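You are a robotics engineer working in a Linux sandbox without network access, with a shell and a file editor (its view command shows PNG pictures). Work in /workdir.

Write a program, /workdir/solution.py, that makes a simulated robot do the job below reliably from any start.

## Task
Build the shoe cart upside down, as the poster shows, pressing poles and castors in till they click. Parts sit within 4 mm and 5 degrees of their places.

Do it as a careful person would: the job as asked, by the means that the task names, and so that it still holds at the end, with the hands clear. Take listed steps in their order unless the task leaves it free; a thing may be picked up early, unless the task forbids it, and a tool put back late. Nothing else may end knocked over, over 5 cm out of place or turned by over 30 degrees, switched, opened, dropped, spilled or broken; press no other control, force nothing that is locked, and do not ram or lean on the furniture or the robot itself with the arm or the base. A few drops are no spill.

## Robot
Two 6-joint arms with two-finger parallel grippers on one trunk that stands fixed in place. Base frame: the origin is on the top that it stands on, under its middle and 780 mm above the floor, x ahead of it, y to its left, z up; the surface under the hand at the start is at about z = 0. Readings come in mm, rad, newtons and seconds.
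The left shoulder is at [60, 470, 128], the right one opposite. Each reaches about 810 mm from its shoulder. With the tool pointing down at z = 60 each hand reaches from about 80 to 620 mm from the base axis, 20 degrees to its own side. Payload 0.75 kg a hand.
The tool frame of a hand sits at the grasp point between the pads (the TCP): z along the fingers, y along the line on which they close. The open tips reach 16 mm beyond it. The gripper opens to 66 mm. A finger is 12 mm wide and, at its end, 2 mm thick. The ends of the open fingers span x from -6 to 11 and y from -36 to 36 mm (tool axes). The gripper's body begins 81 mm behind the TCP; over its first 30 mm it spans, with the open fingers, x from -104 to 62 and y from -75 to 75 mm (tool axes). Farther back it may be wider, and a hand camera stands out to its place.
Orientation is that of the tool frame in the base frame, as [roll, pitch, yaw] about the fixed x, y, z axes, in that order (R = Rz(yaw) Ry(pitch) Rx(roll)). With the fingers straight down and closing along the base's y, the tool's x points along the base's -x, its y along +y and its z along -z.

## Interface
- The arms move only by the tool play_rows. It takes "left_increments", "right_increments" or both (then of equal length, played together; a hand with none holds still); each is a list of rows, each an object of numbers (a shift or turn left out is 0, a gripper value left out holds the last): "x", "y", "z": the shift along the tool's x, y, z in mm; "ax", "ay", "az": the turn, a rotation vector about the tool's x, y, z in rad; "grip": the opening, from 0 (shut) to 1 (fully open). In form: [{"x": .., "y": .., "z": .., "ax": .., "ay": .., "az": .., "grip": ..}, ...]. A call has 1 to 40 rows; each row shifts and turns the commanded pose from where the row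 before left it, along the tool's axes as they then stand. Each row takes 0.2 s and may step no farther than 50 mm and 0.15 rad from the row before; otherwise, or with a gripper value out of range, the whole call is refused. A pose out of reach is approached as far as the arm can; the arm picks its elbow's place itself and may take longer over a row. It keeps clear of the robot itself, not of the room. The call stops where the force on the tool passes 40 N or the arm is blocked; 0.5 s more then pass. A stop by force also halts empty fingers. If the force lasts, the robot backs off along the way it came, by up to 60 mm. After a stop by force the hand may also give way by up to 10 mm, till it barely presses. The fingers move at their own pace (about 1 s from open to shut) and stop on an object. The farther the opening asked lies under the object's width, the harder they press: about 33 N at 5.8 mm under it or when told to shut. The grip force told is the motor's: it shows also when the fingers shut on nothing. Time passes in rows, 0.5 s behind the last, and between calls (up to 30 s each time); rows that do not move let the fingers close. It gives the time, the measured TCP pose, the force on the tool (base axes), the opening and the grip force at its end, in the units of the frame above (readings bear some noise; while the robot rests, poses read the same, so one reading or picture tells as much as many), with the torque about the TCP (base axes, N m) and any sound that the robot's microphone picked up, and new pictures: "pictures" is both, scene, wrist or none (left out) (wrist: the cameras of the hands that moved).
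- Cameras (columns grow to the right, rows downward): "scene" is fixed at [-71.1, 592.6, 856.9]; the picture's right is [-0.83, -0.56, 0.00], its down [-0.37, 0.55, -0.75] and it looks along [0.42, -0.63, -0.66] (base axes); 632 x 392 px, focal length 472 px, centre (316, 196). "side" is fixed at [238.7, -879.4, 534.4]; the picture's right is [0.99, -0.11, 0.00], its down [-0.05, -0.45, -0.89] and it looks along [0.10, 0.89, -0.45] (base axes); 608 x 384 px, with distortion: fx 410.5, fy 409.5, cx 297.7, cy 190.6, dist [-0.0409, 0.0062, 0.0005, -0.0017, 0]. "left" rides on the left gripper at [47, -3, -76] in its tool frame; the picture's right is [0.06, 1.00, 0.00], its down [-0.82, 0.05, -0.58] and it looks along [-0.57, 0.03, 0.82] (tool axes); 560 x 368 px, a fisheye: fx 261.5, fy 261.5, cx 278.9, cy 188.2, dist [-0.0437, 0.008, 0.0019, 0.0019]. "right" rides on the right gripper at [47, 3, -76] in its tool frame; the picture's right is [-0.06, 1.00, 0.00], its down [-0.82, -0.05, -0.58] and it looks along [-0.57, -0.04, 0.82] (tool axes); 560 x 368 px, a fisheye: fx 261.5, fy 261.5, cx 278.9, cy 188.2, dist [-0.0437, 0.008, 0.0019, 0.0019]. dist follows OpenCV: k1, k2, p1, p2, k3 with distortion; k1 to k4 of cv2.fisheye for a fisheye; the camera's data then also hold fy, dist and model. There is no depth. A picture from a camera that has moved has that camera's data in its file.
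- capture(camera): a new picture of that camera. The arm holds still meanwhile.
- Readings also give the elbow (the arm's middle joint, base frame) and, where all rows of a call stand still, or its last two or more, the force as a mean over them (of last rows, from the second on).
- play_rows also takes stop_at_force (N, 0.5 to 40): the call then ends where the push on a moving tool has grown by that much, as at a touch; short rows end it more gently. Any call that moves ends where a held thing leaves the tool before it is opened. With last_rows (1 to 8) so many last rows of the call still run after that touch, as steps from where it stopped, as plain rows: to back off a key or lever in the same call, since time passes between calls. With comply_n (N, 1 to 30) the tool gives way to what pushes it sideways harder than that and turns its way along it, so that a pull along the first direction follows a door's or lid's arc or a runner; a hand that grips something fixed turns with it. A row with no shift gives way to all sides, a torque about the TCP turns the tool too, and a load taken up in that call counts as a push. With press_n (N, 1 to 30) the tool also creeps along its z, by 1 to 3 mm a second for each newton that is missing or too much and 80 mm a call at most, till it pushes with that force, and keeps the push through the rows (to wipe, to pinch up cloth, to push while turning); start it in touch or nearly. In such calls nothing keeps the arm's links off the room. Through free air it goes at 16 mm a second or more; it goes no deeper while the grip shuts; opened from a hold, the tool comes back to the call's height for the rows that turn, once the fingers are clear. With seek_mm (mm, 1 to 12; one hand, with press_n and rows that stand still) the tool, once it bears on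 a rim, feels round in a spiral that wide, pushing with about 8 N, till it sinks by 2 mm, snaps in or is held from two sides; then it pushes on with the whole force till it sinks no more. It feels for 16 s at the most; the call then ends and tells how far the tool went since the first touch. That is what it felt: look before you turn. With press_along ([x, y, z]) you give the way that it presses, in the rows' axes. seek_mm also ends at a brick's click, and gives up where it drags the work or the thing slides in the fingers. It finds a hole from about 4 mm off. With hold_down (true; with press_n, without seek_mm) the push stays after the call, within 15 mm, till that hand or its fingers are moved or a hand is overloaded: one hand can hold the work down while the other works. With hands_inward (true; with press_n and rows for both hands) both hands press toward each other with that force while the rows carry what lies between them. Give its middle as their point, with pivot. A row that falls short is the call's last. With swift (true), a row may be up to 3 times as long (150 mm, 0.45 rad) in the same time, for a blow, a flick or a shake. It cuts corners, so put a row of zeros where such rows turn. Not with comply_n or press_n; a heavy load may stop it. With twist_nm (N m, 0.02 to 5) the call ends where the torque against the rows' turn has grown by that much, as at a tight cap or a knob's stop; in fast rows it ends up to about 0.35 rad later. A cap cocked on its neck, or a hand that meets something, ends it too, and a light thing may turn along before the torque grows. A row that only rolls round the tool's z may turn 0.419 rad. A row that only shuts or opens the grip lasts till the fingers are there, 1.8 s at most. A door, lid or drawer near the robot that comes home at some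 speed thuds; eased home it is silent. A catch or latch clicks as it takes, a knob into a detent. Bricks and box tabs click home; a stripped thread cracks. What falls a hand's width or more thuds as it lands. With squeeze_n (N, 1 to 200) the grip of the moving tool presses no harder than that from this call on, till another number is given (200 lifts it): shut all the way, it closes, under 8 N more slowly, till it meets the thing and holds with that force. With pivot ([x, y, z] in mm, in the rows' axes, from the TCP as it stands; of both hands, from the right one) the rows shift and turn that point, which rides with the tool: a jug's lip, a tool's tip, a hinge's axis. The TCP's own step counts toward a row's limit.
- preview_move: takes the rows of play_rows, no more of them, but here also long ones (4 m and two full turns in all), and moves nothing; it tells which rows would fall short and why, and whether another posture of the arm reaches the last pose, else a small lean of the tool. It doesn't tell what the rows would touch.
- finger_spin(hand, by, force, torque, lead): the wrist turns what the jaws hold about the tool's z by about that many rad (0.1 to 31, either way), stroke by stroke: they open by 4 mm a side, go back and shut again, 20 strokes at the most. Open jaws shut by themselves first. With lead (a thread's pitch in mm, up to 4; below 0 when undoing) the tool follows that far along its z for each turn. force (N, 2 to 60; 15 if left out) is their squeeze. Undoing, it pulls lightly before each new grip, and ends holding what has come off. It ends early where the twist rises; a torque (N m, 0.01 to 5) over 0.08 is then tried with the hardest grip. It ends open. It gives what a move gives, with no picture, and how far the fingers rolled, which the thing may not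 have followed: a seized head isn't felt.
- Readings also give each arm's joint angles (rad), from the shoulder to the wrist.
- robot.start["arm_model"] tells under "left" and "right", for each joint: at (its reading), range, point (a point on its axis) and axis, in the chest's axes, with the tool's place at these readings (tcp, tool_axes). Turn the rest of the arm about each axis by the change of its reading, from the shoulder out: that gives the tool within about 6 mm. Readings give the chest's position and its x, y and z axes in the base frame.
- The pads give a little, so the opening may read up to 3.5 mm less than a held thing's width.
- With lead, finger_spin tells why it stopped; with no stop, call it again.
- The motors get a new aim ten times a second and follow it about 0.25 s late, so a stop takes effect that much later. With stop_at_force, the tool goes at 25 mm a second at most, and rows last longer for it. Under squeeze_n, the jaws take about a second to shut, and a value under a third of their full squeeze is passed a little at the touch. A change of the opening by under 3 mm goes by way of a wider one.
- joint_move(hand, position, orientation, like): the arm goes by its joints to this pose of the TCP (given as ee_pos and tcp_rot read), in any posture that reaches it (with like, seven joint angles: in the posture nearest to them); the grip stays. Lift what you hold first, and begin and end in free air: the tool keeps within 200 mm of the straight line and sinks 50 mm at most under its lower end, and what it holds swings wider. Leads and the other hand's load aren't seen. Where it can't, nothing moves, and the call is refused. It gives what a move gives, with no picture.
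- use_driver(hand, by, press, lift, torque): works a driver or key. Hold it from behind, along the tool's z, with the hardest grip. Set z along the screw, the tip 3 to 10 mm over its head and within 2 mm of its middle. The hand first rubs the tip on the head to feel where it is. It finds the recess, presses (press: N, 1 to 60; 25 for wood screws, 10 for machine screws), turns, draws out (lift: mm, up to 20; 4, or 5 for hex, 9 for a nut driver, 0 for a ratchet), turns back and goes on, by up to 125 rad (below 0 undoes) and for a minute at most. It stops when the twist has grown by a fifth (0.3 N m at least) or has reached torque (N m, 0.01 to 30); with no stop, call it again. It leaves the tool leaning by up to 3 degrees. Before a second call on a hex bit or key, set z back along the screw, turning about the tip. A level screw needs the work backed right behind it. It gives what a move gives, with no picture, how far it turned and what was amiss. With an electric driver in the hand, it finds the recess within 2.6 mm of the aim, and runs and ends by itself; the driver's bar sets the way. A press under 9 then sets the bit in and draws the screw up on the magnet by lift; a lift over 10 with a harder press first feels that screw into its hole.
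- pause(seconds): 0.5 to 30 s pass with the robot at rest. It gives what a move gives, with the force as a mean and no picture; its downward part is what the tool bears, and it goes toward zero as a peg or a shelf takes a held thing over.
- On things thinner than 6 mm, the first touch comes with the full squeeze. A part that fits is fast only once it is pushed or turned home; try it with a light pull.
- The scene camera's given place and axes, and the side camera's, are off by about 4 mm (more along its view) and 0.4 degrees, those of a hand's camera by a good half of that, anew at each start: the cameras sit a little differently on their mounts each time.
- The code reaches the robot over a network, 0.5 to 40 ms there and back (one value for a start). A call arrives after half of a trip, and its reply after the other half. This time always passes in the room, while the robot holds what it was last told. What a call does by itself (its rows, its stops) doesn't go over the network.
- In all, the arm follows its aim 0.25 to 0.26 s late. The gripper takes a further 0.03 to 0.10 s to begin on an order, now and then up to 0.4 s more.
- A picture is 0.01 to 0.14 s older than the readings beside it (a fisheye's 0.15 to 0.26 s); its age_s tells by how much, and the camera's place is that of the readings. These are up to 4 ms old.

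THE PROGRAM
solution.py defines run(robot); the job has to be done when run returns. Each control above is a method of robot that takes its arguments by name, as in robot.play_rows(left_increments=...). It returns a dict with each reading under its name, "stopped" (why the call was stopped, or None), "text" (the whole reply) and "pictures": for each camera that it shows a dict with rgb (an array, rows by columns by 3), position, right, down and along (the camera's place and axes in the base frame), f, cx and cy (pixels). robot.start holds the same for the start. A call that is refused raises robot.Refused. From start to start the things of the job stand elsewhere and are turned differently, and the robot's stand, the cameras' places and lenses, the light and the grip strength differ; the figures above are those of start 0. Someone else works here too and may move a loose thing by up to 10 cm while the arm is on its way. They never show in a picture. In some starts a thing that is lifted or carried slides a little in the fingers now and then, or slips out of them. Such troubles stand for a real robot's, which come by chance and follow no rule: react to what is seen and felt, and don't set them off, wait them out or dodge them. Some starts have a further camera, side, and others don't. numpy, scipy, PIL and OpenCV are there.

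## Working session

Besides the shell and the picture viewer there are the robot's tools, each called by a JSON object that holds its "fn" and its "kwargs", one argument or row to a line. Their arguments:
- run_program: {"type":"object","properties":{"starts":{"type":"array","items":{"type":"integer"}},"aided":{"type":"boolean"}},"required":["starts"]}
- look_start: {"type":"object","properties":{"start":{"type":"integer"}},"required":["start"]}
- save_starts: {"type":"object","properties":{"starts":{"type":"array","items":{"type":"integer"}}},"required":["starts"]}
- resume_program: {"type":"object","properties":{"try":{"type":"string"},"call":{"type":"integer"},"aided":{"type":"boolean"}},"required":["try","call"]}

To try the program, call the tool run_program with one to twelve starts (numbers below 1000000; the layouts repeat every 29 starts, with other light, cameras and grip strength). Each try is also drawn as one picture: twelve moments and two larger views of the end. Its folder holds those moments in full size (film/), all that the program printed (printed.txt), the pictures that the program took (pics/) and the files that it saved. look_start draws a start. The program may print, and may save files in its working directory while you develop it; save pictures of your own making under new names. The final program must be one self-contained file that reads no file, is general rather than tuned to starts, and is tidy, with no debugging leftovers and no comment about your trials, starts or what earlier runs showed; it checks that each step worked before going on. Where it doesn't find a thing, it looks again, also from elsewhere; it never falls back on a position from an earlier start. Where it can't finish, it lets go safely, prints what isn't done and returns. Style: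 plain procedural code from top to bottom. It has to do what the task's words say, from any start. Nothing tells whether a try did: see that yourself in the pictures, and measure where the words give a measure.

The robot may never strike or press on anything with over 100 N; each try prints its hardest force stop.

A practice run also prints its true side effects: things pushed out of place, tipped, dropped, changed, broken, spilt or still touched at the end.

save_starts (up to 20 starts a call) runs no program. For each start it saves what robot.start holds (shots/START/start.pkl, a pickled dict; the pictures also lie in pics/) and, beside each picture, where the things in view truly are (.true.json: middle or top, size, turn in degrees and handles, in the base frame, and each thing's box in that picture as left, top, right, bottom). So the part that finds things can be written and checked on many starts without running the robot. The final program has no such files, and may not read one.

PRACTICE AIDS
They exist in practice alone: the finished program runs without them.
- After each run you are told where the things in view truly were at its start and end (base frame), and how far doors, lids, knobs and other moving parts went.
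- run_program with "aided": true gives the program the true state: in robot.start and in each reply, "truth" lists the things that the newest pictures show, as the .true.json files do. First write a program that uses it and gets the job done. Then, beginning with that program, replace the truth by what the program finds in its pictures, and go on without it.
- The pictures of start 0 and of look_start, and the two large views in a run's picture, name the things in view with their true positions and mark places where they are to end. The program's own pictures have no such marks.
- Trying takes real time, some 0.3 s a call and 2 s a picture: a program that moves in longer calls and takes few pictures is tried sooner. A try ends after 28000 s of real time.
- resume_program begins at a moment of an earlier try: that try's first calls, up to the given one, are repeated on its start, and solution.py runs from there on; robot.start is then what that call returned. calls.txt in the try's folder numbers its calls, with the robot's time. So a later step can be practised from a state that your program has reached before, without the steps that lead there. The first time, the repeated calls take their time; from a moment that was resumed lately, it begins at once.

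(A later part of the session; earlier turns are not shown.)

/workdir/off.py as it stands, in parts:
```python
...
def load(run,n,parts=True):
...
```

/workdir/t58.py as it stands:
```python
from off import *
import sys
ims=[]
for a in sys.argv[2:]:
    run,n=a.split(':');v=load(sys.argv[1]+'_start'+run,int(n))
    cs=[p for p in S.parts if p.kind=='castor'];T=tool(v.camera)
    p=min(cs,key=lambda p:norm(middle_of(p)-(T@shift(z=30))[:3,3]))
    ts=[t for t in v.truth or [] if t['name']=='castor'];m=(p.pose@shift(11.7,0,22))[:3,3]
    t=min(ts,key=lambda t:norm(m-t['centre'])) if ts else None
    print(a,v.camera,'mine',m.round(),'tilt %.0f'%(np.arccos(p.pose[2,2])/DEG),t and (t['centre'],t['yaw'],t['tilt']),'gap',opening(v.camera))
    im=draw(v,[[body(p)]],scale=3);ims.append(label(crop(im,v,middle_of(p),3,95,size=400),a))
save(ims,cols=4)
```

```bash
cd /workdir; grep -h -m24 'step push' runs/031_start3/out.txt | cut -c1-200; echo; grep -h 'step push' runs/031_start18/out.txt | tail -9 | cut -c1-200; sed -n '840,850p' runs/027_start12/calls.txt; grep -n 'height' runs/027_start*/out.txt | grep -v HEARD | head -50 | cut -c1-200
```

```text
[171 648s]      step push 0 z 8.6 gap 34.5 F [0.4 0.1 2.1] | true [603.0, -220.0, 51.0] y-32 t1 mine [ 606.2 -216.2   54.8] | true [598.0, -230.0, 17.0] y-1 t0
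[172 650s]      step push 0 z 5.3 gap 34.5 F [ 2.5 -0.3  1.4] | true [603.0, -220.0, 47.0] y-32 t1 mine [ 606.  -217.    51.5] | true [598.0, -230.0, 17.0] y-1 t0
[173 653s]      step push 0 z -1.3 gap 34.5 F [1.3 0.7 4.1] | true [604.0, -220.0, 41.0] y-32 t1 mine [ 606.7 -216.8   44.9] | true [598.0, -230.0, 17.0] y-1 t1
[174 655s]      step push 0 z -1.1 gap 34.5 F [0.3 0.  2.9] | true [604.0, -220.0, 41.0] y-32 t1 mine [ 607.  -216.5   45.2] | true [598.0, -230.0, 17.0] y-1 t1
[175 658s]      step push 4 z -1.7 gap 34.5 F [-1.4 -0.3 12. ] | true [605.0, -220.0, 41.0] y-32 t1 mine [ 607.1 -215.6   44.6] | true [599.0, -230.0, 17.0] y-1 t0
[176 662s]      step push 8 z -1.7 gap 34.5 F [-2.5 -1.4 14.5] | true [605.0, -220.0, 41.0] y-32 t1 mine [ 607.1 -215.6   44.6] | true [599.0, -229.0, 17.0] y-1 t1
[177 666s]      step push 12 z -1.4 gap 34.5 F [-1.4 -0.9 19. ] | true [605.0, -220.0, 41.0] y-32 t1 mine [ 607.8 -216.4   44.9] | true [599.0, -229.0, 17.0] y-1 t1
[178 670s]      step push 16 z -1.2 gap 34.5 F [-0.1 -0.4 22.6] | true [605.0, -220.0, 41.0] y-32 t1 mine [ 608.3 -216.4   45.1] | true [599.0, -229.0, 17.0] y-1 t1
[190 714s]      step push 0 z 8.4 gap 34.5 F [0.1 0.1 2.1] | true [605.0, -220.0, 51.0] y-32 t1 mine [ 608.4 -215.9   54.6] | true [598.0, -229.0, 17.0] y-1 t0
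[191 717s]      step push 0 z -0.9 gap 34.5 F [1.8 0.9 1.3] | true [605.0, -220.0, 42.0] y-32 t1 mine [ 607.8 -215.8   45.2] | true [598.0, -229.0, 17.0] y-1 t0
[192 720s]      step push 0 z -1.5 gap 34.5 F [-0.5  0.3  4.4] | true [606.0, -220.0, 41.0] y-32 t1 mine [ 608.5 -215.5   44.8] | true [599.0, -229.0, 17.0] y-1 t1
[193 723s]      step push 4 z -1.7 gap 34.5 F [ 0.6  1.  10.2] | true [607.0, -219.0, 41.0] y-32 t1 mine [ 610.1 -215.    44.6] | true [600.0, -229.0, 17.0] y-1 t1
[194 726s]      step push 8 z -1.4 gap 34.5 F [ 0.  -0.5 14.6] | true [607.0, -219.0, 41.0] y-32 t1 mine [ 610.7 -215.8   45. ] | true [600.0, -229.0, 17.0] y-1 t1
[195 728s]      step push 12 z -1.4 gap 34.5 F [ 1.4  0.4 19.6] | true [607.0, -219.0, 41.0] y-32 t1 mine [ 610.7 -215.8   45. ] | true [600.0, -229.0, 17.0] y-1 t1
[196 731s]      step push 16 z -1.6 gap 34.5 F [ 1.9  1.5 21.6] | true [607.0, -219.0, 41.0] y-32 t1 mine [ 610.4 -215.5   44.7] | true [600.0, -228.0, 17.0] y-1 t1
[209 768s]      step push 0 z 9.4 gap 34.5 F [1.5 0.4 1.3] | true [608.0, -219.0, 52.0] y-31 t1 mine [ 610.8 -216.1   55.6] | true [600.0, -229.0, 17.0] y-1 t0
[210 770s]      step push 0 z 6.1 gap 34.5 F [0.2 0.4 0.4] | true [608.0, -220.0, 49.0] y-31 t1 mine [ 611.  -216.    52.3] | true [600.0, -229.0, 17.0] y-1 t0
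[211 773s]      step push 0 z -1.5 gap 34.5 F [2.  0.4 2.4] | true [608.0, -220.0, 42.0] y-31 t1 mine [ 610.9 -216.    44.7] | true [600.0, -229.0, 17.0] y-1 t0
[212 775s]      step push 0 z -1.2 gap 34.5 F [ 1.  -0.7  4.1] | true [608.0, -219.0, 41.0] y-31 t0 mine [ 611.4 -215.5   45.1] | true [601.0, -228.0, 17.0] y-1 t0
[213 779s]      step push 4 z -1.9 gap 34.5 F [ 0.7 -0.2 10. ] | true [609.0, -219.0, 41.0] y-32 t1 mine [ 611.3 -214.6   44.5] | true [601.0, -228.0, 17.0] y-1 t1
[214 781s]      step push 8 z -1.9 gap 34.5 F [-0.7  0.3 14.6] | true [609.0, -219.0, 41.0] y-32 t1 mine [ 611.3 -214.6   44.5] | true [601.0, -228.0, 17.0] y-1 t1
[215 785s]      step push 12 z -3.1 gap 34.5 F [-0.9 -1.1 19.3] | true [609.0, -219.0, 41.0] y-32 t1 mine [ 611.6 -215.8   43.3] | true [601.0, -228.0, 17.0] y-1 t1
[216 786s]      step push 12 z -3.1 gap 34.5 F [-1.5 -0.7 19.2] | true [609.0, -219.0, 41.0] y-32 t1 mine [ 611.6 -215.8   43.3] | true [601.0, -228.0, 17.0] y-1 t1
[217 790s]      step push 16 z -2.7 gap 34.5 F [ 0.6  0.6 20.9] | true [609.0, -219.0, 41.0] y-32 t1 mine [ 611.8 -215.4   43.7] | true [601.0, -228.0, 17.0] y-1 t1

[429 1403s]      step push 16 z 1.8 gap 34.2 F [-2.6  0.6 20.6] | true [583.0, -137.0, 41.0] y-14 t1 mine [ 579.  -137.6   39.2] | true [580.0, -150.0, 17.0] y32 t0
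[477 1553s]      step push 0 z 18.2 gap 34.6 F [0.5 0.3 4.2] | true [588.0, -141.0, 57.0] y-91 t2 mine [ 586.1 -141.1   55.5] | true [580.0, -150.0, 17.0] y33 t2
[478 1555s]      step push 0 z 18.4 gap 34.6 F [ 0.6 -0.4  5.2] | true [589.0, -141.0, 57.0] y-91 t2 mine [ 586.7 -141.2   55.7] | true [581.0, -150.0, 17.0] y33 t2
[479 1558s]      step push 4 z 16.8 gap 34.6 F [ 5.2  5.  13.7] | true [588.0, -140.0, 57.0] y-91 t3 mine [ 587.1 -140.9   54.1] | true [580.0, -150.0, 17.0] y32 t2
[480 1560s]      step push 4 z 15.3 gap 34.6 F [ 4.9  4.7 14.8] | true [588.0, -140.0, 57.0] y-91 t3 mine [ 586.9 -140.9   52.6] | true [580.0, -150.0, 17.0] y32 t2
[481 1562s]      step push 4 z 14.8 gap 34.6 F [ 2.5  2.  14. ] | true [588.0, -140.0, 57.0] y-91 t3 mine [ 586.8 -140.9   52.1] | true [580.0, -149.0, 17.0] y32 t2
[482 1564s]      step push 8 z 13.6 gap 34.6 F [ 5.   3.5 17.3] | true [589.0, -140.0, 56.0] y-91 t4 mine [ 587.6 -140.8   51.1] | true [580.0, -149.0, 17.0] y33 t3
[483 1566s]      step push 8 z 12.1 gap 34.6 F [ 3.4  3.  16.6] | true [588.0, -139.0, 55.0] y-91 t9 mine [ 588.7 -139.7   49.5] | true [578.0, -149.0, 18.0] y33 t8
[484 1568s]      step push 8 z -13.3 gap 34.3 F [-1.3 -1.3  2.1] | true [577.0, -142.0, 27.0] y-91 t19 mine [ 581.5 -142.    23.7] | true [592.0, -82.0, 17.0] y117 t0
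840 1320.5 s play_rows
841 1321.9 s play_rows
842 1323.0 s play_rows
843 1323.8 s play_rows
844 1324.7 s play_rows
845 1325.6 s play_rows
846 1326.8 s play_rows
847 1328.1 s play_rows
848 1329.0 s play_rows
849 1330.4 s play_rows
850 1338.5 s play_rows
runs/027_start10/out.txt:35:[154 563s]   < press height -0.28 [2.2 0.1] F [ 0.4 -0.4 -2.5] 21.8/1 19.7/2 16.1/2 12.8/1 10.0/1 6.3/1 4.9/1 -0.3/6 -0.3/-2
runs/027_start10/out.txt:53:[197 703s]   < press height 0.81 [2.2 4.4] F [-1.7 -3.5 -1.3] 18.9/0 12.9/1 8.5/1 4.2/2 1.9/3 1.5/3 0.8/9 0.8/-1
runs/027_start10/out.txt:72:[248 865s]   < press height 26.87 [0.9 2.3] F [ 0.7 -0.9 -2.1] 28.4/5 27.8/6 26.8/2 28.0/8 26.9/11 26.7/-2
runs/027_start10/out.txt:78:[281 960s]   < press height 0.37 [-2.6  2.4] F [ 2.8  0.6 -0.6] 21.0/1 16.3/2 12.8/2 9.2/2 3.9/2 1.6/3 1.7/4 0.4/8 0.4/-1
runs/027_start10/out.txt:101:[345 1138s]   < press height -2.16 [2.5 2.5] F [ 0.8  1.2 -4.1] 22.3/1 17.6/0 13.2/1 9.3/2 6.6/3 5.9/4 4.2/8 3.1/8 0.9/13 -2.2/10 -2.2/-4
runs/027_start10/out.txt:131:[462 1606s]   < press height 0.06 [-1.2 -0.6] F [-0.2 -0.1 -4.7] 45.1/0 43.1/-1 42.4/0 33.3/-1 22.5/-1 11.8/-0 0.1/-0 -0.7/-5
runs/027_start10/out.txt:151:[523 1810s]   < press height 5.96 [-1.6 -2. ] F [-2.3  1.9 -2.1] 11.1/-0 8.3/1 7.2/4 6.0/2 6.0/-2
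runs/027_start10/out.txt:169:[577 1978s]   < press height -0.61 [-1.5  5.3] F [-3.4 -2.2 -3.8] 6.5/-1 -0.6/2 -0.0/-4
runs/027_start10/out.txt:188:[632 2164s]   < press height 0.13 [-1.4  0.8] F [-0.3 -2.3 -1.3] 9.7/2 4.3/3 0.1/3 0.1/-1
runs/027_start10/out.txt:207:[676 2304s]   < press height 0.73 [ 0.6 -0.9] F [-0.1  1.3  0.3] 10.2/0 3.7/2 0.7/6 0.7/0
runs/027_start10/out.txt:236:[775 2689s]   < press height -46.34 [0.8 1. ] F [-0.5 -0.7 -0.2] 13.0/1 9.1/1 8.1/0 2.2/4 -0.4/7 0.2/8 0.6/13 -1.0/17 -1.0/19 -3.8/21 -4.7/22 -12.0/22 -19.8/23 -44.7/20 -4
runs/027_start12/out.txt:33:[161 663s]   < press height -0.59 [1.6 1.3] F [-3.4 -5.6 -2. ] 26.0/6 26.0/4 17.4/0 15.9/1 1.8/2 -0.6/8 1.4/-2
runs/027_start12/out.txt:51:[205 834s]   < press height 2.48 [-2.   1.9] F [ 0.7  0.  -2.3] 25.7/3 19.6/0 15.9/2 13.1/2 9.1/2 4.8/2 2.6/2 3.3/3 2.5/6 2.5/-2
runs/027_start12/out.txt:70:[260 1054s]   < press height 23.21 [-1.3  3.8] F [0.5 0.  0. ] 25.2/-0 23.2/2 24.3/11 23.4/12 23.2/15 23.2/0
runs/027_start12/out.txt:76:[296 1191s]   < press height -0.65 [-0.8  0.1] F [ 1.3  0.4 -2.1] 27.3/2 27.3/4 26.4/5 25.8/9 4.8/1 -0.7/10 -0.4/-2
runs/027_start12/out.txt:94:[351 1364s]   < press height -5.81 [0.3 0.9] F [-0.6 -0.9  1.1] 21.1/1 14.9/0 12.2/2 8.9/1 4.5/2 -0.2/3 -1.5/5 -3.8/6 -5.8/5 -5.8/1
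runs/027_start12/out.txt:122:[444 1812s]   < press height -0.5 [-1.  -0.9] F [ 0.3 -0.4 -3.6] 42.4/-4 40.2/-2 38.8/-2 30.3/-2 21.7/-0 13.3/-1 2.9/-1 -0.5/2 -0.2/-4
runs/027_start12/out.txt:149:[542 2178s]   < press height -1.2 [ 0.1 -1.9] F [-2.2  1.6  0.5] 9.6/-1 7.5/2 6.8/2 2.9/3 -1.2/3 0.5/0
runs/027_start12/out.txt:169:[607 2399s]   < press height -1.06 [-1.   0.9] F [-2.4 -0.7 -2.1] 10.4/1 7.7/3 3.8/2 1.4/3 -1.1/4 -1.1/-2
runs/027_start12/out.txt:187:[665 2613s]   < press height 10.79 [ 2.5 -0.8] F [-0.8 -3.2 -3.1] 12.5/1 12.5/2 11.8/2 10.8/5 12.1/-3
runs/027_start12/out.txt:192:[684 2687s]   < press height -2.41 [-1.7  1.6] F [-0.3 -4.8 -3.8] 5.9/-1 -2.4/2 -1.1/-4
runs/027_start12/out.txt:212:[750 2910s]   < press height 4.91 [-2.6 -1.3] F [-0.4 -2.3 -3. ] 10.0/1 6.5/3 6.3/5 4.9/1 4.9/-3
runs/027_start12/out.txt:240:[847 3319s]   < press height 0.28 [-1.  0.] F [ 3.5 -2.3  1.8] 12.9/1 9.9/1 5.4/1 1.5/2 1.9/5 0.3/9 0.0/2
runs/027_start17/out.txt:34:[152 611s]   < press height -0.34 [-0.6  1.8] F [-1.7 -2.9 -2.6] 16.9/1 3.4/1 0.6/1 -0.3/2 -0.2/-3
runs/027_start17/out.txt:53:[221 836s]   < press height -0.33 [ 4.9 -1.1] F [-1.   0.6 -3. ] 20.4/0 16.7/1 13.5/1 9.4/1 6.7/1 5.5/2 -0.3/6 -0.3/8 -1.5/-3
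runs/027_start17/out.txt:72:[279 1044s]   < press height 0.96 [-1.1  1. ] F [ 0.4  1.7 -2.6] 23.1/2 21.5/1 11.6/2 2.1/2 1.0/7 1.0/-3
runs/027_start17/out.txt:91:[341 1234s]   < press height -0.86 [1.3 2.4] F [ 0.7 -1.2 -3.8] 25.2/2 24.7/4 22.5/2 19.4/1 17.3/2 15.2/2 13.0/2 10.8/0 8.9/1 6.7/3 6.8/2 4.0/5 2.8/6 -0.9/9 -0.9/-4
runs/027_start21/out.txt:65:[226 899s]   < press height 0.76 [ 3.2 -2.6] F [-2.   1.5 -3.8] 18.1/0 15.3/1 12.0/1 8.7/1 5.4/1 3.1/2 2.8/3 0.8/9 0.8/-4
runs/027_start21/out.txt:83:[266 1055s]   < press height 0.5 [-0.5 -0.6] F [ 3.9  2.6 -2.1] 27.2/5 27.2/5 22.6/0 20.0/1 19.1/1 4.8/1 0.5/6 0.5/-2
runs/027_start21/out.txt:101:[320 1279s]   < press height -3.19 [-1.   1.9] F [ 0.6  1.1 -1.6] 24.5/1 24.5/1 19.8/1 15.5/1 12.6/2 9.4/1 6.1/1 3.2/2 -0.4/3 -0.3/3 -3.2/8 -2.7/-2
runs/027_start21/out.txt:122:[392 1520s]   < press height -0.3 [ 3.9 -0.1] F [-1.2 -0.4 -0.6] 23.5/2 21.9/1 12.8/2 4.0/2 -0.3/5 -0.3/-1
runs/027_start21/out.txt:151:[510 1986s]   < press height 0.5 [-2.9  0.4] F [ 1.8 -0.4 -5.1] 40.2/-3 34.6/-2 30.6/-2 26.6/-1 22.6/-2 19.2/-2 16.7/-1 13.8/-2 10.2/-1 4.8/-1 0.5/-0 0.5/-5
runs/027_start21/out.txt:169:[558 2171s]   < press height 0.44 [-0.8 -1.9] F [-1.9  0.7 -0.6] 10.3/1 8.4/3 8.2/4 0.4/4 -1.3/-1
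runs/027_start21/out.txt:191:[651 2578s]   < press height 18.57 [-5.4 -3.5] F [4.3 5.  2.4] 17.1/2 16.0/1 18.5/-2 18.6/1 18.6/2
runs/027_start21/out.txt:200:[721 2931s]   < press height 12.36 [-9.9 -1.6] F [ 7.   7.4 10. ] 17.8/1 11.2/4 11.9/9 12.4/2 12.1/10
runs/027_start25/out.txt:44:[182 691s]   < press height 4.72 [ 1.2 -1.2] F [-0.5 -1.2  0.5] 23.5/1 18.1/1 12.3/2 6.1/2 5.5/5 4.7/10 3.9/0
runs/027_start25/out.txt:62:[226 845s]   < press height 23.2 [3.6 0.6] F [-0.5 -1.1 -2.8] 24.8/2 23.8/3 23.8/3 24.5/7 23.2/12 23.2/-3
runs/027_start25/out.txt:70:[266 974s]   < press height 0.43 [3.4 0.7] F [-1.  -2.  -4.6] 25.4/1 20.4/-1 19.4/-0 10.7/1 2.2/1 0.4/5 0.4/-5
runs/027_start25/out.txt:88:[312 1138s]   < press height 2.44 [0.2 3.1] F [-1.5 -3.2 -2.9] 20.9/1 16.9/1 13.7/2 10.5/1 7.3/2 4.4/2 3.1/3 2.4/12 2.3/-3
runs/027_start25/out.txt:106:[376 1349s]   < press height 0.22 [3.5 1.4] F [-0.1 -2.2 -3.5] 21.7/0 18.4/2 16.5/2 14.1/2 11.7/2 9.6/2 7.7/1 5.6/1 3.1/1 1.5/3 0.2/9 0.2/-4
runs/027_start25/out.txt:170:[498 1868s]   < press height 0.87 [ 0.7 -0.4] F [ 0.2 -1.7 -3.9] 43.5/-2 41.2/-0 40.2/1 35.1/-2 29.4/0 21.7/0 12.7/-1 4.0/0 1.2/2 0.9/4 0.1/-4
runs/027_start25/out.txt:214:[596 2224s]   < press height -0.12 [ 1.3 -0.8] F [-0.8 -0.3 -0.6] 11.0/1 9.0/1 8.3/2 4.3/4 -0.1/2 0.6/-1
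runs/027_start25/out.txt:232:[650 2411s]   < press height -0.05 [-2.1  1.5] F [-0.1  0.6  0.9] 9.6/4 7.9/-3 4.9/-1 2.2/3 -0.0/3 0.6/1
runs/027_start25/out.txt:250:[694 2568s]   < press height -0.59 [-0.5  0.4] F [-1.6  2.8 -1.9] 9.9/1 5.9/2 1.7/2 -0.6/4 -0.9/-2
runs/027_start25/out.txt:268:[736 2723s]   < press height -2.82 [-1.8  0.2] F [-1.4 -0.7 -3.9] 8.9/-2 5.8/3 6.2/3 4.5/3 1.4/3 -2.8/3 -2.8/-4
runs/027_start3/out.txt:54:[184 707s]   < press height 2.03 [ 2.7 -1.2] F [-4.2 -5.1 -1.2] 21.3/0 19.7/1 5.2/2 2.0/6 0.9/-1
runs/027_start3/out.txt:72:[232 876s]   < press height 0.58 [1.9 0.1] F [ 0.8  0.5 -2.4] 23.9/1 20.7/2 17.5/2 15.9/1 2.8/1 0.6/8 -0.6/-2
runs/027_start3/out.txt:91:[289 1063s]   < press height 27.13 [1.6 2. ] F [-0.1 -1.7 -1.5] 28.2/6 27.0/7 26.7/2 26.7/7 27.1/14 25.8/-2
runs/027_start3/out.txt:97:[325 1169s]   < press height 1.58 [-2.9  2.3] F [ 1.4 -0.7 -1.4] 26.2/4 20.1/2 17.5/0 15.4/1 13.8/1 4.0/2 1.6/7 2.0/-1
runs/027_start3/out.txt:120:[394 1358s]   < press height 0.16 [2.6 0.7] F [ 1.1 -1.3 -4.1] 21.1/1 17.8/2 14.4/1 10.4/1 6.1/0 2.9/2 0.6/3 1.2/5 0.2/7 -0.8/-4
```

```bash
cd /workdir; python - <<'E'
import json,glob
d=json.load(open('shots/0/pics/000_scene.true.json'))
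for t in (d if isinstance(d,list) else d.get('things',d)): print(t)
E
ls start0 start0/pics; python - <<'E'
import pickle
for n in range(131,149):
    d=pickle.load(open(f'/workdir/runs/027_start10/views/{n:03d}.pkl','rb'))
    print(n,d['camera'],d['call'],[(t['name'][:9],t['centre'],t['yaw'],t['tilt']) for t in d['truth'] if t['centre'][2]>250 and t['name'] in('castor','castor sleeve') and t['centre'][0]>450 and t['centre'][1]>0])
E
```

```text
{'name': 'white cart shelf', 'centre': [385.0, 5.0, 17.0], 'size': [360.0, 230.0, 34.0], 'yaw': 0.0, 'tilt': 0, 'foot_top_z': [0.0, 34.0], 'box': [203, 200, 382, 333]}
{'name': 'blue cart shelf', 'centre': [385.0, 270.0, 17.0], 'size': [360.0, 230.0, 34.0], 'yaw': 0.0, 'tilt': 0, 'foot_top_z': [0.0, 34.0], 'box': [114, 264, 319, 392]}
{'name': 'castor sleeve', 'centre': [315.0, -223.0, 25.0], 'size': [23.0, 22.0, 34.0], 'yaw': 162.0, 'tilt': 0, 'foot_top_z': [8.0, 42.0], 'box': [361, 205, 371, 219]}
{'name': 'castor sleeve', 'centre': [177.0, -271.0, 11.0], 'size': [23.0, 22.0, 34.0], 'yaw': 90.0, 'tilt': 90, 'foot_top_z': [-3.0, 25.0], 'box': [415, 220, 430, 233]}
{'name': 'castor sleeve', 'centre': [597.0, -322.0, 11.0], 'size': [23.0, 22.0, 34.0], 'yaw': 113.0, 'tilt': 90, 'foot_top_z': [-5.0, 27.0], 'box': [292, 157, 305, 165]}
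{'name': 'castor sleeve', 'centre': [576.0, -291.0, 11.0], 'size': [23.0, 22.0, 34.0], 'yaw': 171.0, 'tilt': 90, 'foot_top_z': [-3.0, 25.0], 'box': [292, 163, 305, 175]}
{'name': 'cart pole', 'centre': [385.0, -273.0, 28.0], 'size': [16.0, 16.0, 308.0], 'yaw': -90.0, 'tilt': 90, 'foot_top_z': [20.0, 36.0], 'box': [305, 171, 405, 216]}
{'name': 'castor', 'centre': [269.0, -173.0, 35.0], 'size': [35.0, 46.0, 47.0], 'yaw': -90.0, 'tilt': 4, 'foot_top_z': [10.0, 61.0], 'box': [367, 210, 384, 235]}
{'name': 'cart pole', 'centre': [385.0, -313.0, 28.0], 'size': [16.0, 16.0, 308.0], 'yaw': -90.0, 'tilt': 90, 'foot_top_z': [20.0, 36.0], 'box': [313, 163, 412, 207]}
{'name': 'castor', 'centre': [189.0, -200.0, 21.0], 'size': [35.0, 46.0, 47.0], 'yaw': 178.0, 'tilt': 86, 'foot_top_z': [-3.0, 45.0], 'box': [397, 221, 415, 245]}
{'name': 'cart pole', 'centre': [385.0, -353.0, 28.0], 'size': [16.0, 16.0, 308.0], 'yaw': -90.0, 'tilt': 90, 'foot_top_z': [20.0, 36.0], 'box': [320, 157, 418, 199]}
{'name': 'castor', 'centre': [591.0, -206.0, 8.0], 'size': [35.0, 46.0, 47.0], 'yaw': 172.0, 'tilt': 52, 'foot_top_z': [-24.0, 40.0], 'box': [270, 167, 289, 190]}
{'name': 'cart pole', 'centre': [385.0, -393.0, 28.0], 'size': [16.0, 16.0, 308.0], 'yaw': -90.0, 'tilt': 90, 'foot_top_z': [20.0, 36.0], 'box': [328, 150, 424, 191]}
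{'name': 'castor', 'centre': [442.0, -174.0, 33.0], 'size': [35.0, 46.0, 47.0], 'yaw': 19.0, 'tilt': 45, 'foot_top_z': [1.0, 66.0], 'box': [304, 192, 321, 209]}
{'name': 'lid of the brown polish', 'centre': [280.0, -480.0, 16.0], 'size': [79.0, 77.0, 10.0], 'yaw': -80.0, 'tilt': 0, 'foot_top_z': [11.0, 22.0], 'box': [406, 160, 433, 179]}
{'name': 'sponge', 'centre': [290.0, 500.0, 16.0], 'corners': [[339.0, 522.0, 3.0], [251.0, 537.0, 3.0], [241.0, 478.0, 17.0], [329.0, 463.0, 29.0]], 'top_z': 32.0}
start0:
pics

start0/pics:
000_left.json
000_left.png
000_right.json
000_right.png
000_scene.json
000_scene.png
000_side.json
000_side.png
131 left 721 [('castor sl', [514.0, 103.0, 319.0], 3.0, 0)]
132 left 728 [('castor sl', [514.0, 103.0, 319.0], 3.0, 0)]
133 right 734 [('castor sl', [514.0, 103.0, 319.0], 3.0, 0), ('castor', [508.0, 87.0, 382.0], 177.0, 1)]
134 left 736 [('castor sl', [514.0, 103.0, 319.0], 3.0, 0), ('castor', [508.0, 87.0, 382.0], 177.0, 1)]
135 left 745 [('castor sl', [514.0, 103.0, 318.0], 3.0, 0), ('castor', [507.0, 88.0, 359.0], 176.0, 1)]
136 right 746 [('castor sl', [514.0, 103.0, 318.0], 3.0, 0), ('castor', [507.0, 88.0, 359.0], 176.0, 1)]
137 left 754 [('castor sl', [514.0, 104.0, 318.0], 3.0, 0), ('castor', [509.0, 94.0, 365.0], 177.0, 1)]
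138 right 755 [('castor sl', [514.0, 104.0, 318.0], 3.0, 0), ('castor', [509.0, 94.0, 365.0], 177.0, 1)]
139 left 778 [('castor sl', [515.0, 108.0, 396.0], -1.0, 9), ('castor', [524.0, 79.0, 323.0], 166.0, 119)]
140 right 779 [('castor sl', [515.0, 108.0, 396.0], -1.0, 9), ('castor', [524.0, 79.0, 323.0], 166.0, 119)]
141 left 788 [('castor sl', [520.0, 118.0, 401.0], -1.0, 3), ('castor', [524.0, 79.0, 323.0], 166.0, 119)]
142 right 789 [('castor sl', [520.0, 118.0, 401.0], -1.0, 3), ('castor', [524.0, 79.0, 323.0], 166.0, 119)]
143 right 793 [('castor sl', [520.0, 117.0, 399.0], -1.0, 3), ('castor', [524.0, 79.0, 323.0], 166.0, 119)]
144 right 798 [('castor sl', [517.0, 103.0, 412.0], 3.0, 10), ('castor', [524.0, 79.0, 323.0], 166.0, 119)]
145 left 800 [('castor sl', [517.0, 103.0, 412.0], 3.0, 10), ('castor', [524.0, 79.0, 323.0], 166.0, 119)]
146 right 804 [('castor sl', [517.0, 102.0, 412.0], 3.0, 10), ('castor', [524.0, 79.0, 323.0], 166.0, 119)]
147 right 810 [('castor sl', [514.0, 102.0, 408.0], 4.0, 5), ('castor', [524.0, 79.0, 323.0], 166.0, 119)]
148 left 812 [('castor sl', [514.0, 103.0, 408.0], 4.0, 5), ('castor', [524.0, 79.0, 323.0], 166.0, 119)]
```

```bash
cd /workdir; python - <<'E'
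import pickle,numpy as np,cv2
ims=[]
for s,n in [(10,135),(10,136),(10,137),(10,138),(10,139),(10,140),(12,139),(12,140)]:
    d=pickle.load(open(f'runs/027_start{s}/views/{n:03d}.pkl','rb'))
    im=((d['lens']['rgb']/255.)**.7*255).astype(np.uint8)[0:308,110:450];im=cv2.resize(im,None,fx=1.45,fy=1.45,interpolation=cv2.INTER_CUBIC)
    cv2.putText(im,f"{s}:{n} {d['camera']} c{d['call']}",(5,18),0,.6,(255,255,0),2);ims.append(im)
cv2.imwrite('v/a.png',np.vstack([np.hstack(ims[i:i+4]) for i in range(0,len(ims),4)])[...,::-1])
E
```

```text
(no output)
```

View /workdir/v/a.png

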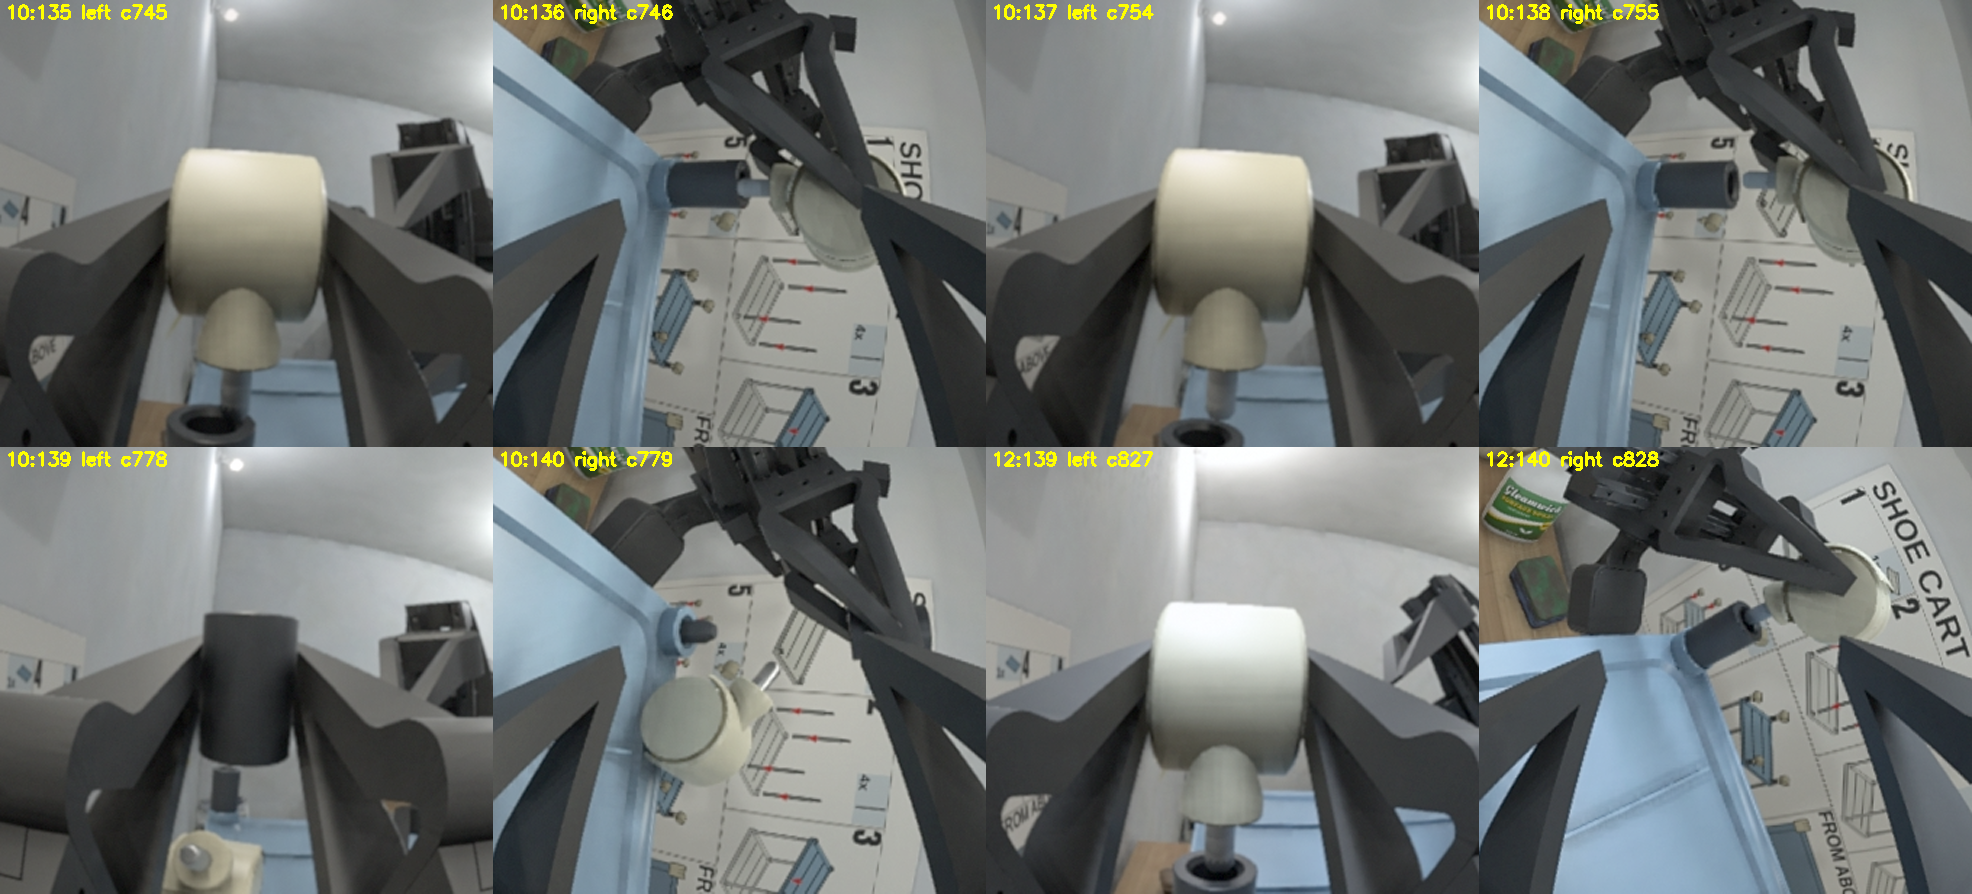

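```bash
cd /workdir; python t58.py 031 3:74 3:75 3:79 3:80 3:83 3:84 24:35 24:36 25:100 25:101 25:107 7:34
```

```text
3:74 right mine [ 190. -135.   17.] tilt 90 ([186.0, -132.0, 18.0], 118.0, 90) gap 51.2
3:75 right mine [ 188. -134.   18.] tilt 89 ([186.0, -124.0, 18.0], 135.0, 90) gap 58.8
3:79 right mine [ 449. -225.   24.] tilt 89 ([445.0, -221.0, 26.0], 45.0, 90) gap 22.9
3:80 right mine [ 449. -224.   24.] tilt 89 ([446.0, -222.0, 26.0], 44.0, 90) gap 22.6
3:83 right mine [ 192. -125.   17.] tilt 89 ([186.0, -124.0, 18.0], 135.0, 90) gap 58.6
3:84 right mine [ 189. -126.   17.] tilt 90 ([178.0, -116.0, 18.0], 157.0, 90) gap 58.9
24:35 left mine [393. -84.  27.] tilt 99 ([393.0, -86.0, 25.0], 90.0, 97) gap 23.0
24:36 right mine [388. -85.  28.] tilt 98 ([397.0, -87.0, 25.0], 90.0, 98) gap 66.0
25:100 right mine [ 716. -126.   42.] tilt 179 ([724.0, -127.0, 44.0], -108.0, 178) gap 23.2
25:101 right mine [ 716. -125.   44.] tilt 179 ([726.0, -123.0, 43.0], -101.0, 176) gap 22.8
25:107 right mine [ 719. -124.   43.] tilt 176 ([726.0, -123.0, 43.0], -101.0, 176) gap 32.1
7:34 right mine [ 274. -121.   25.] tilt 88 ([276.0, -116.0, 22.0], 88.0, 88) gap 59.1
```

View /workdir/v/a.png

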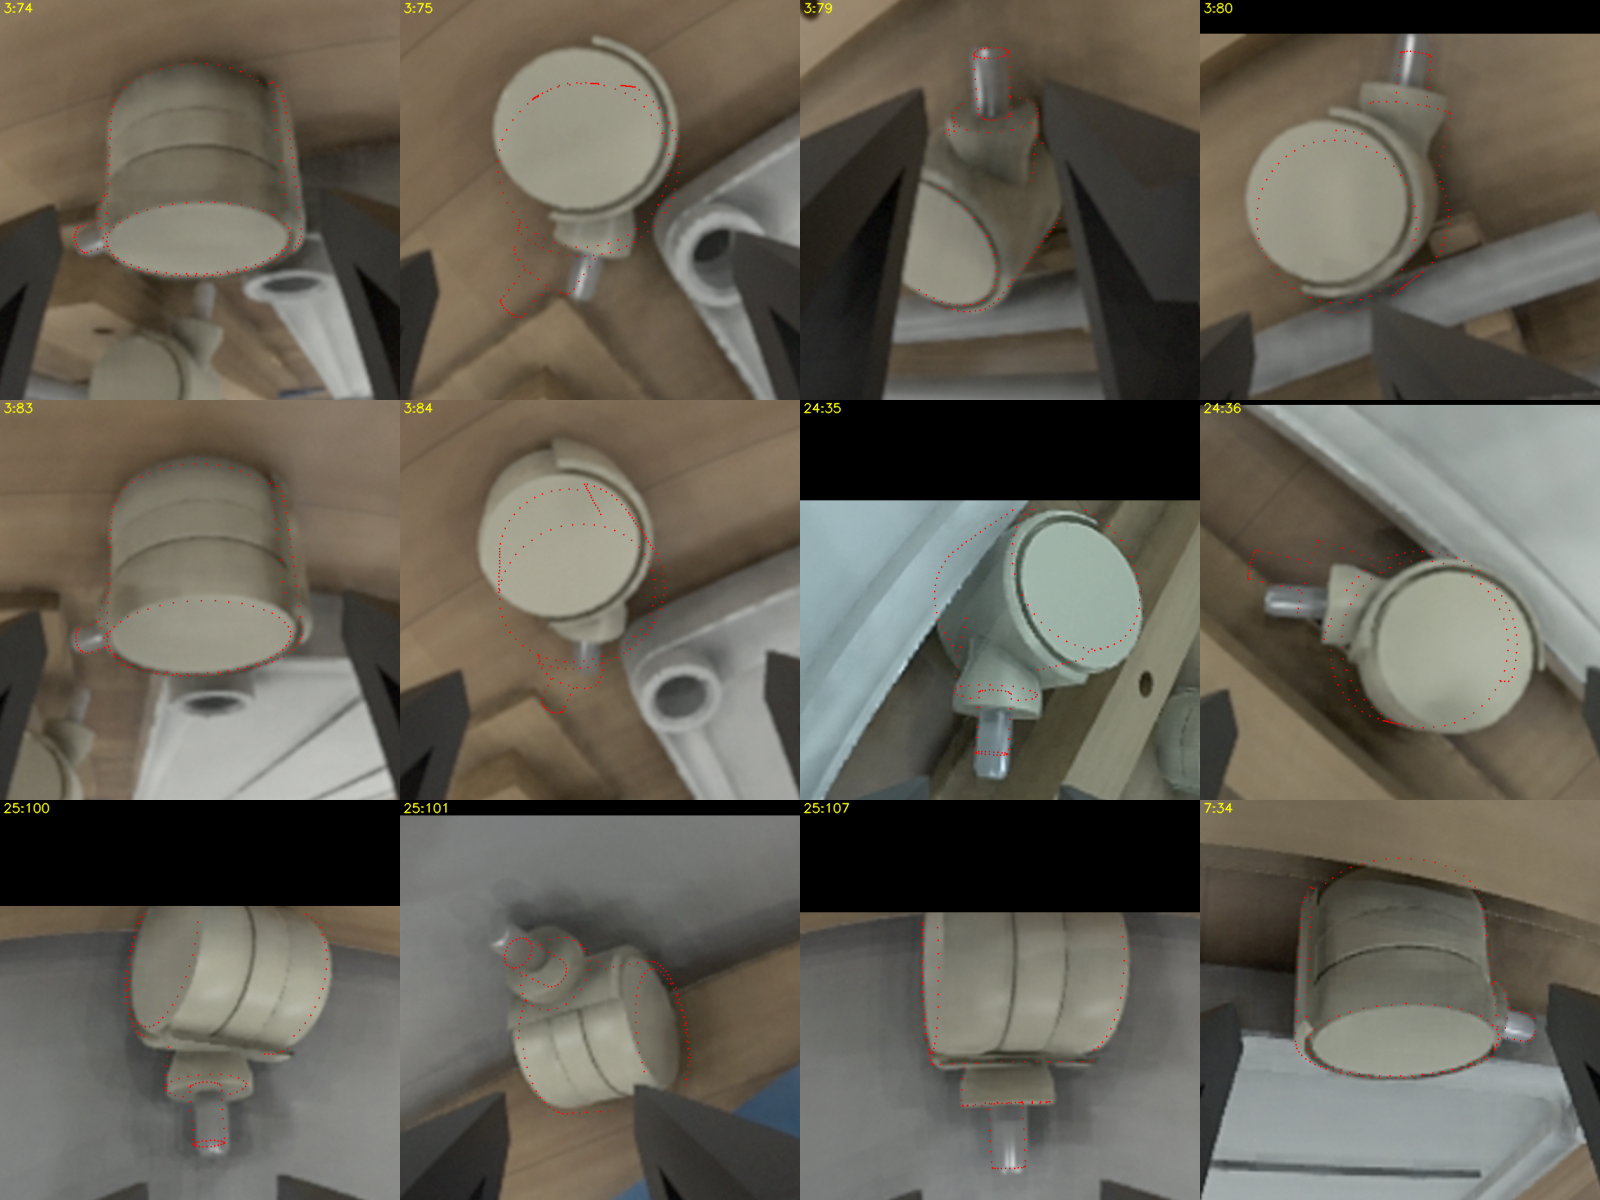

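```bash
cd /workdir; python - <<'E'
import pickle,glob
for n in range(135,149):
    d=pickle.load(open(f'/workdir/runs/027_start12/views/{n:03d}.pkl','rb'))
    print(n,d['camera'],d['call'],[(t['name'][:9],t['centre'],t['yaw'],t['tilt']) for t in d['truth'] if t['centre'][2]>150 and t['centre'][1]>0 and t['centre'][0]>380])
for s in (10,12,25):
    f=sorted(glob.glob(f'/workdir/runs/027_start{s}/views/*.pkl'))
    seen={}
    for g in f[-25:]:
        for t in pickle.load(open(g,'rb'))['truth']:
            if t['name'] in('castor sleeve','cart pole') and t['centre'][2]>150: seen[(t['name'],round(t['centre'][0]/100),t['centre'][1]>0)]=(t['centre'],t['yaw'],t['tilt'])
    print(s,*sorted(seen.items()),sep='\n')
E
sed -n 1,161p src/40_paths.py
```

```text
# ---------------------------------------------------------------- what stands where

WEIGHT = {"blue shelf": 4, "pole": .6, "sleeve": .1, "castor": .3}  # N
MIDDLE = {"white shelf": 17, "blue shelf": 17, "pole": 154, "sleeve": 17, "castor": 40, "rack": 0}
FIXTURES = [(MAST, np.eye(4))] + [(ARM_BASE, SHOULDER[hand]) for hand in OTHER]


def new_part(kind, pose):
    """A part's pose is given in the frame of what it is on: the table, the cart or a hand."""
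    part = Record(kind=kind, on="table", pose=pose, corner=None, inspected=False, misses=0)
    S.parts.append(part)
    return part


def place_of(part):
    if part.on == "table":
        return part.pose
    return (S.white.pose if part.on == "cart" else tool(part.on)) @ part.pose


def middle_of(part):
    return (place_of(part) @ shift(z=MIDDLE[part.kind]))[:3, 3]


def body(part):
    return SHAPES[part.kind], place_of(part)


def hand_bodies(T, gap):
    return [(finger_shape(round(gap)), T), (PALM, T)]


def arm_bodies(hand, q=None):
    q = S.q[hand] if q is None else q
    upper, fore, _ = links(hand, q)
    return [(UPPER_ARM, upper), (FOREARM, fore)] + hand_bodies(true_pose(hand, q), opening(hand))


def blocks_of(bodies):
    return [moved(T, one) for form, T in bodies for one in form.blocks]


def cart_core():
    """A block that keeps the arms from reaching through the cart, unless a part has fallen into it."""
    core = [moved(S.white.pose, block((-120, 120), (-50, 50), (0, 268)))]
    inside = any(clearance(np.r_[middle_of(p), 55][None], core) < 0
                 for p in S.parts if p.on == "table" and p.kind in DRUMS)
    return [] if inside else core


def built_cart():
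    """The blocks of the poles and the blue shelf as they will stand."""
    bodies = [(SHAPES["pole"], S.white.pose @ shift(x, y, SEAT["pole"])) for x, y in SOCKETS]
    return blocks_of(bodies + [(SHAPES["blue shelf"], S.white.pose @ shift(z=SEAT["blue shelf"]))]) + cart_core()


def obstacles(hand=None, but=None):
    """The blocks that an arm has to keep clear of; with no hand named, the arms are left out."""
    bodies = FIXTURES + (arm_bodies(OTHER[hand]) if hand else [])
    bodies += [body(part) for part in S.parts if part is not but
               and (part.on not in OTHER or part.on == OTHER.get(hand))]
    return [TABLE] + S.furniture + blocks_of(bodies) + (cart_core() if S.blue.on == "cart" else [])


def clearance(balls, blocks, far=40):
    """For each set of balls, its least distance from the blocks, told up to far."""
    flat = balls.reshape(-1, 4).T.astype(np.float32)
    least = np.full(flat.shape[1], far, np.float32)
    reach = flat[3] + far
    for T, half, corner in blocks:
        extent = np.abs(T[:3, :3]) @ (half + [corner, corner, 0])
        near = np.flatnonzero(np.abs(flat[1] - np.float32(T[1, 3])) - reach < extent[1])
        for k in (2, 0):
            near = near[np.abs(flat[k, near] - T[k, 3]) - reach[near] < extent[k]]
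        if len(near):
            x, y, z = np.abs(T[:3, :3].T @ (flat[:3, near] - T[:3, 3:])) - half[:, None]
            side = np.hypot(x.clip(0), y.clip(0)) + np.maximum(x, y).clip(None, 0) - corner
            distance = np.hypot(side.clip(0), z.clip(0)) + np.maximum(side, z).clip(None, 0)
            least[near] = np.minimum(least[near], distance - flat[3, near])
    return least.reshape(balls.shape[:-1]).min(-1)


def balls_at(form, T, pad=0):
    centres = apply(T, form.balls[:, :3])
    return np.concatenate([centres, 0 * centres[..., :1] + form.balls[:, 3:] + pad], -1)


def forearm_clearance(hand, q, kind, pose):
    """The room between the forearm and a part that its hand holds at that pose."""
    _, fore, T = links(hand, q)
    return clearance(balls_at(SHAPES[kind], inv(fore) @ T @ pose), FOREARM.blocks)


def arm_clearance(hand, q, gap, blocks, load=None, in_transit=False):
    """The room round an arm at q. Only in transit must fingers and load stay over the clutter."""
    upper, fore, _ = links(hand, q)
    T = true_pose(hand, q)
    clutter = [moved(shift(z=S.clutter_height if in_transit else 18), TABLE)] + S.clutter
    bulk = [balls_at(UPPER_ARM, upper, 6), balls_at(FOREARM, fore, 6), balls_at(PALM, T, 6)]
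    fine = [balls_at(finger_shape(round(gap)), T)]
    fine += [balls_at(SHAPES[load.kind], T @ load.pose)] if load else []
    room = np.minimum(clearance(np.concatenate(bulk, -2), blocks + clutter),
                      clearance(np.concatenate(fine, -2), blocks + clutter * in_transit))
    return np.minimum(room, forearm_clearance(hand, q, load.kind, load.pose)) if load else room


# ---------------------------------------------------------------- paths

JOINT_SCALE = np.array([550, 550, 450, 220, 260, 130])  # roughly how far the hand sweeps, mm / rad


def sweep(a, b):
    return norm((a - b) * JOINT_SCALE, axis=-1)


def route(hand, goal, margin):
    """Postures that lead to the goal with the margin kept, or None. Two random trees are grown."""
    blocks, start = obstacles(hand), S.q[hand].copy()

    def room(q):
        return arm_clearance(hand, q, opening(hand), blocks, S.held[hand], True)

    ends = np.array([start, goal])
    room_at_ends = room(ends) - 1.5

    def free_part(a, b):
        """The postures from a toward b that are free, and whether they get there."""
        q = np.linspace(a, b, int(sweep(a, b) / margin) + 2)[1:]
        needed = (room_at_ends + .12 * sweep(q[:, None], ends)).min(1).clip(None, margin)
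        count = np.r_[room(q) >= needed, False].argmin()
        return q[:count], count == len(q)

    def grow(tree, target, length):
        k = sweep(np.array([branch[-1] for branch in tree]), target).argmin()
        root = tree[k][-1]
        share = min(1, length / max(sweep(root, target), 1e-6))
        q, arrived = free_part(root, root + (target - root) * share)
        if len(q):
            tree.append(tree[k] + [q[-1]])
        return len(q) > 0, arrived

    trees, path = ([[start]], [[goal]]), None
    for k in range(900):
        near, far = trees[k % 2], trees[1 - k % 2]
        centre = ends[S.random.integers(2)] if k % 3 else REST
        sample = np.clip(centre + S.random.normal(size=6) * [.4, .4, .4, .8, .6, .8], LOW, HIGH)
        if (k == 0 or grow(near, sample, 220)[0]) and grow(far, near[-1][-1], np.inf)[1]:
            path = trees[0][-1] + trees[1][-1][-2::-1]
            break
    for _ in range(30 if path else 0):
        if len(path) < 3:
            break
        i, j = sorted(S.random.choice(len(path) - 1, 2, replace=False))
        a, b = (path[k] + (path[k + 1] - path[k]) * S.random.random() for k in (i, j))
        if free_part(path[i], path[j + 1])[1]:
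            path = path[:i + 1] + path[j + 1:]
        elif free_part(a, b)[1]:
            path = path[:i + 1] + [a, b] + path[j + 1:]
    return path and path[1:]

Traceback (most recent call last):
  File "<stdin>", line 4, in <module>
KeyError: 'yaw'
```

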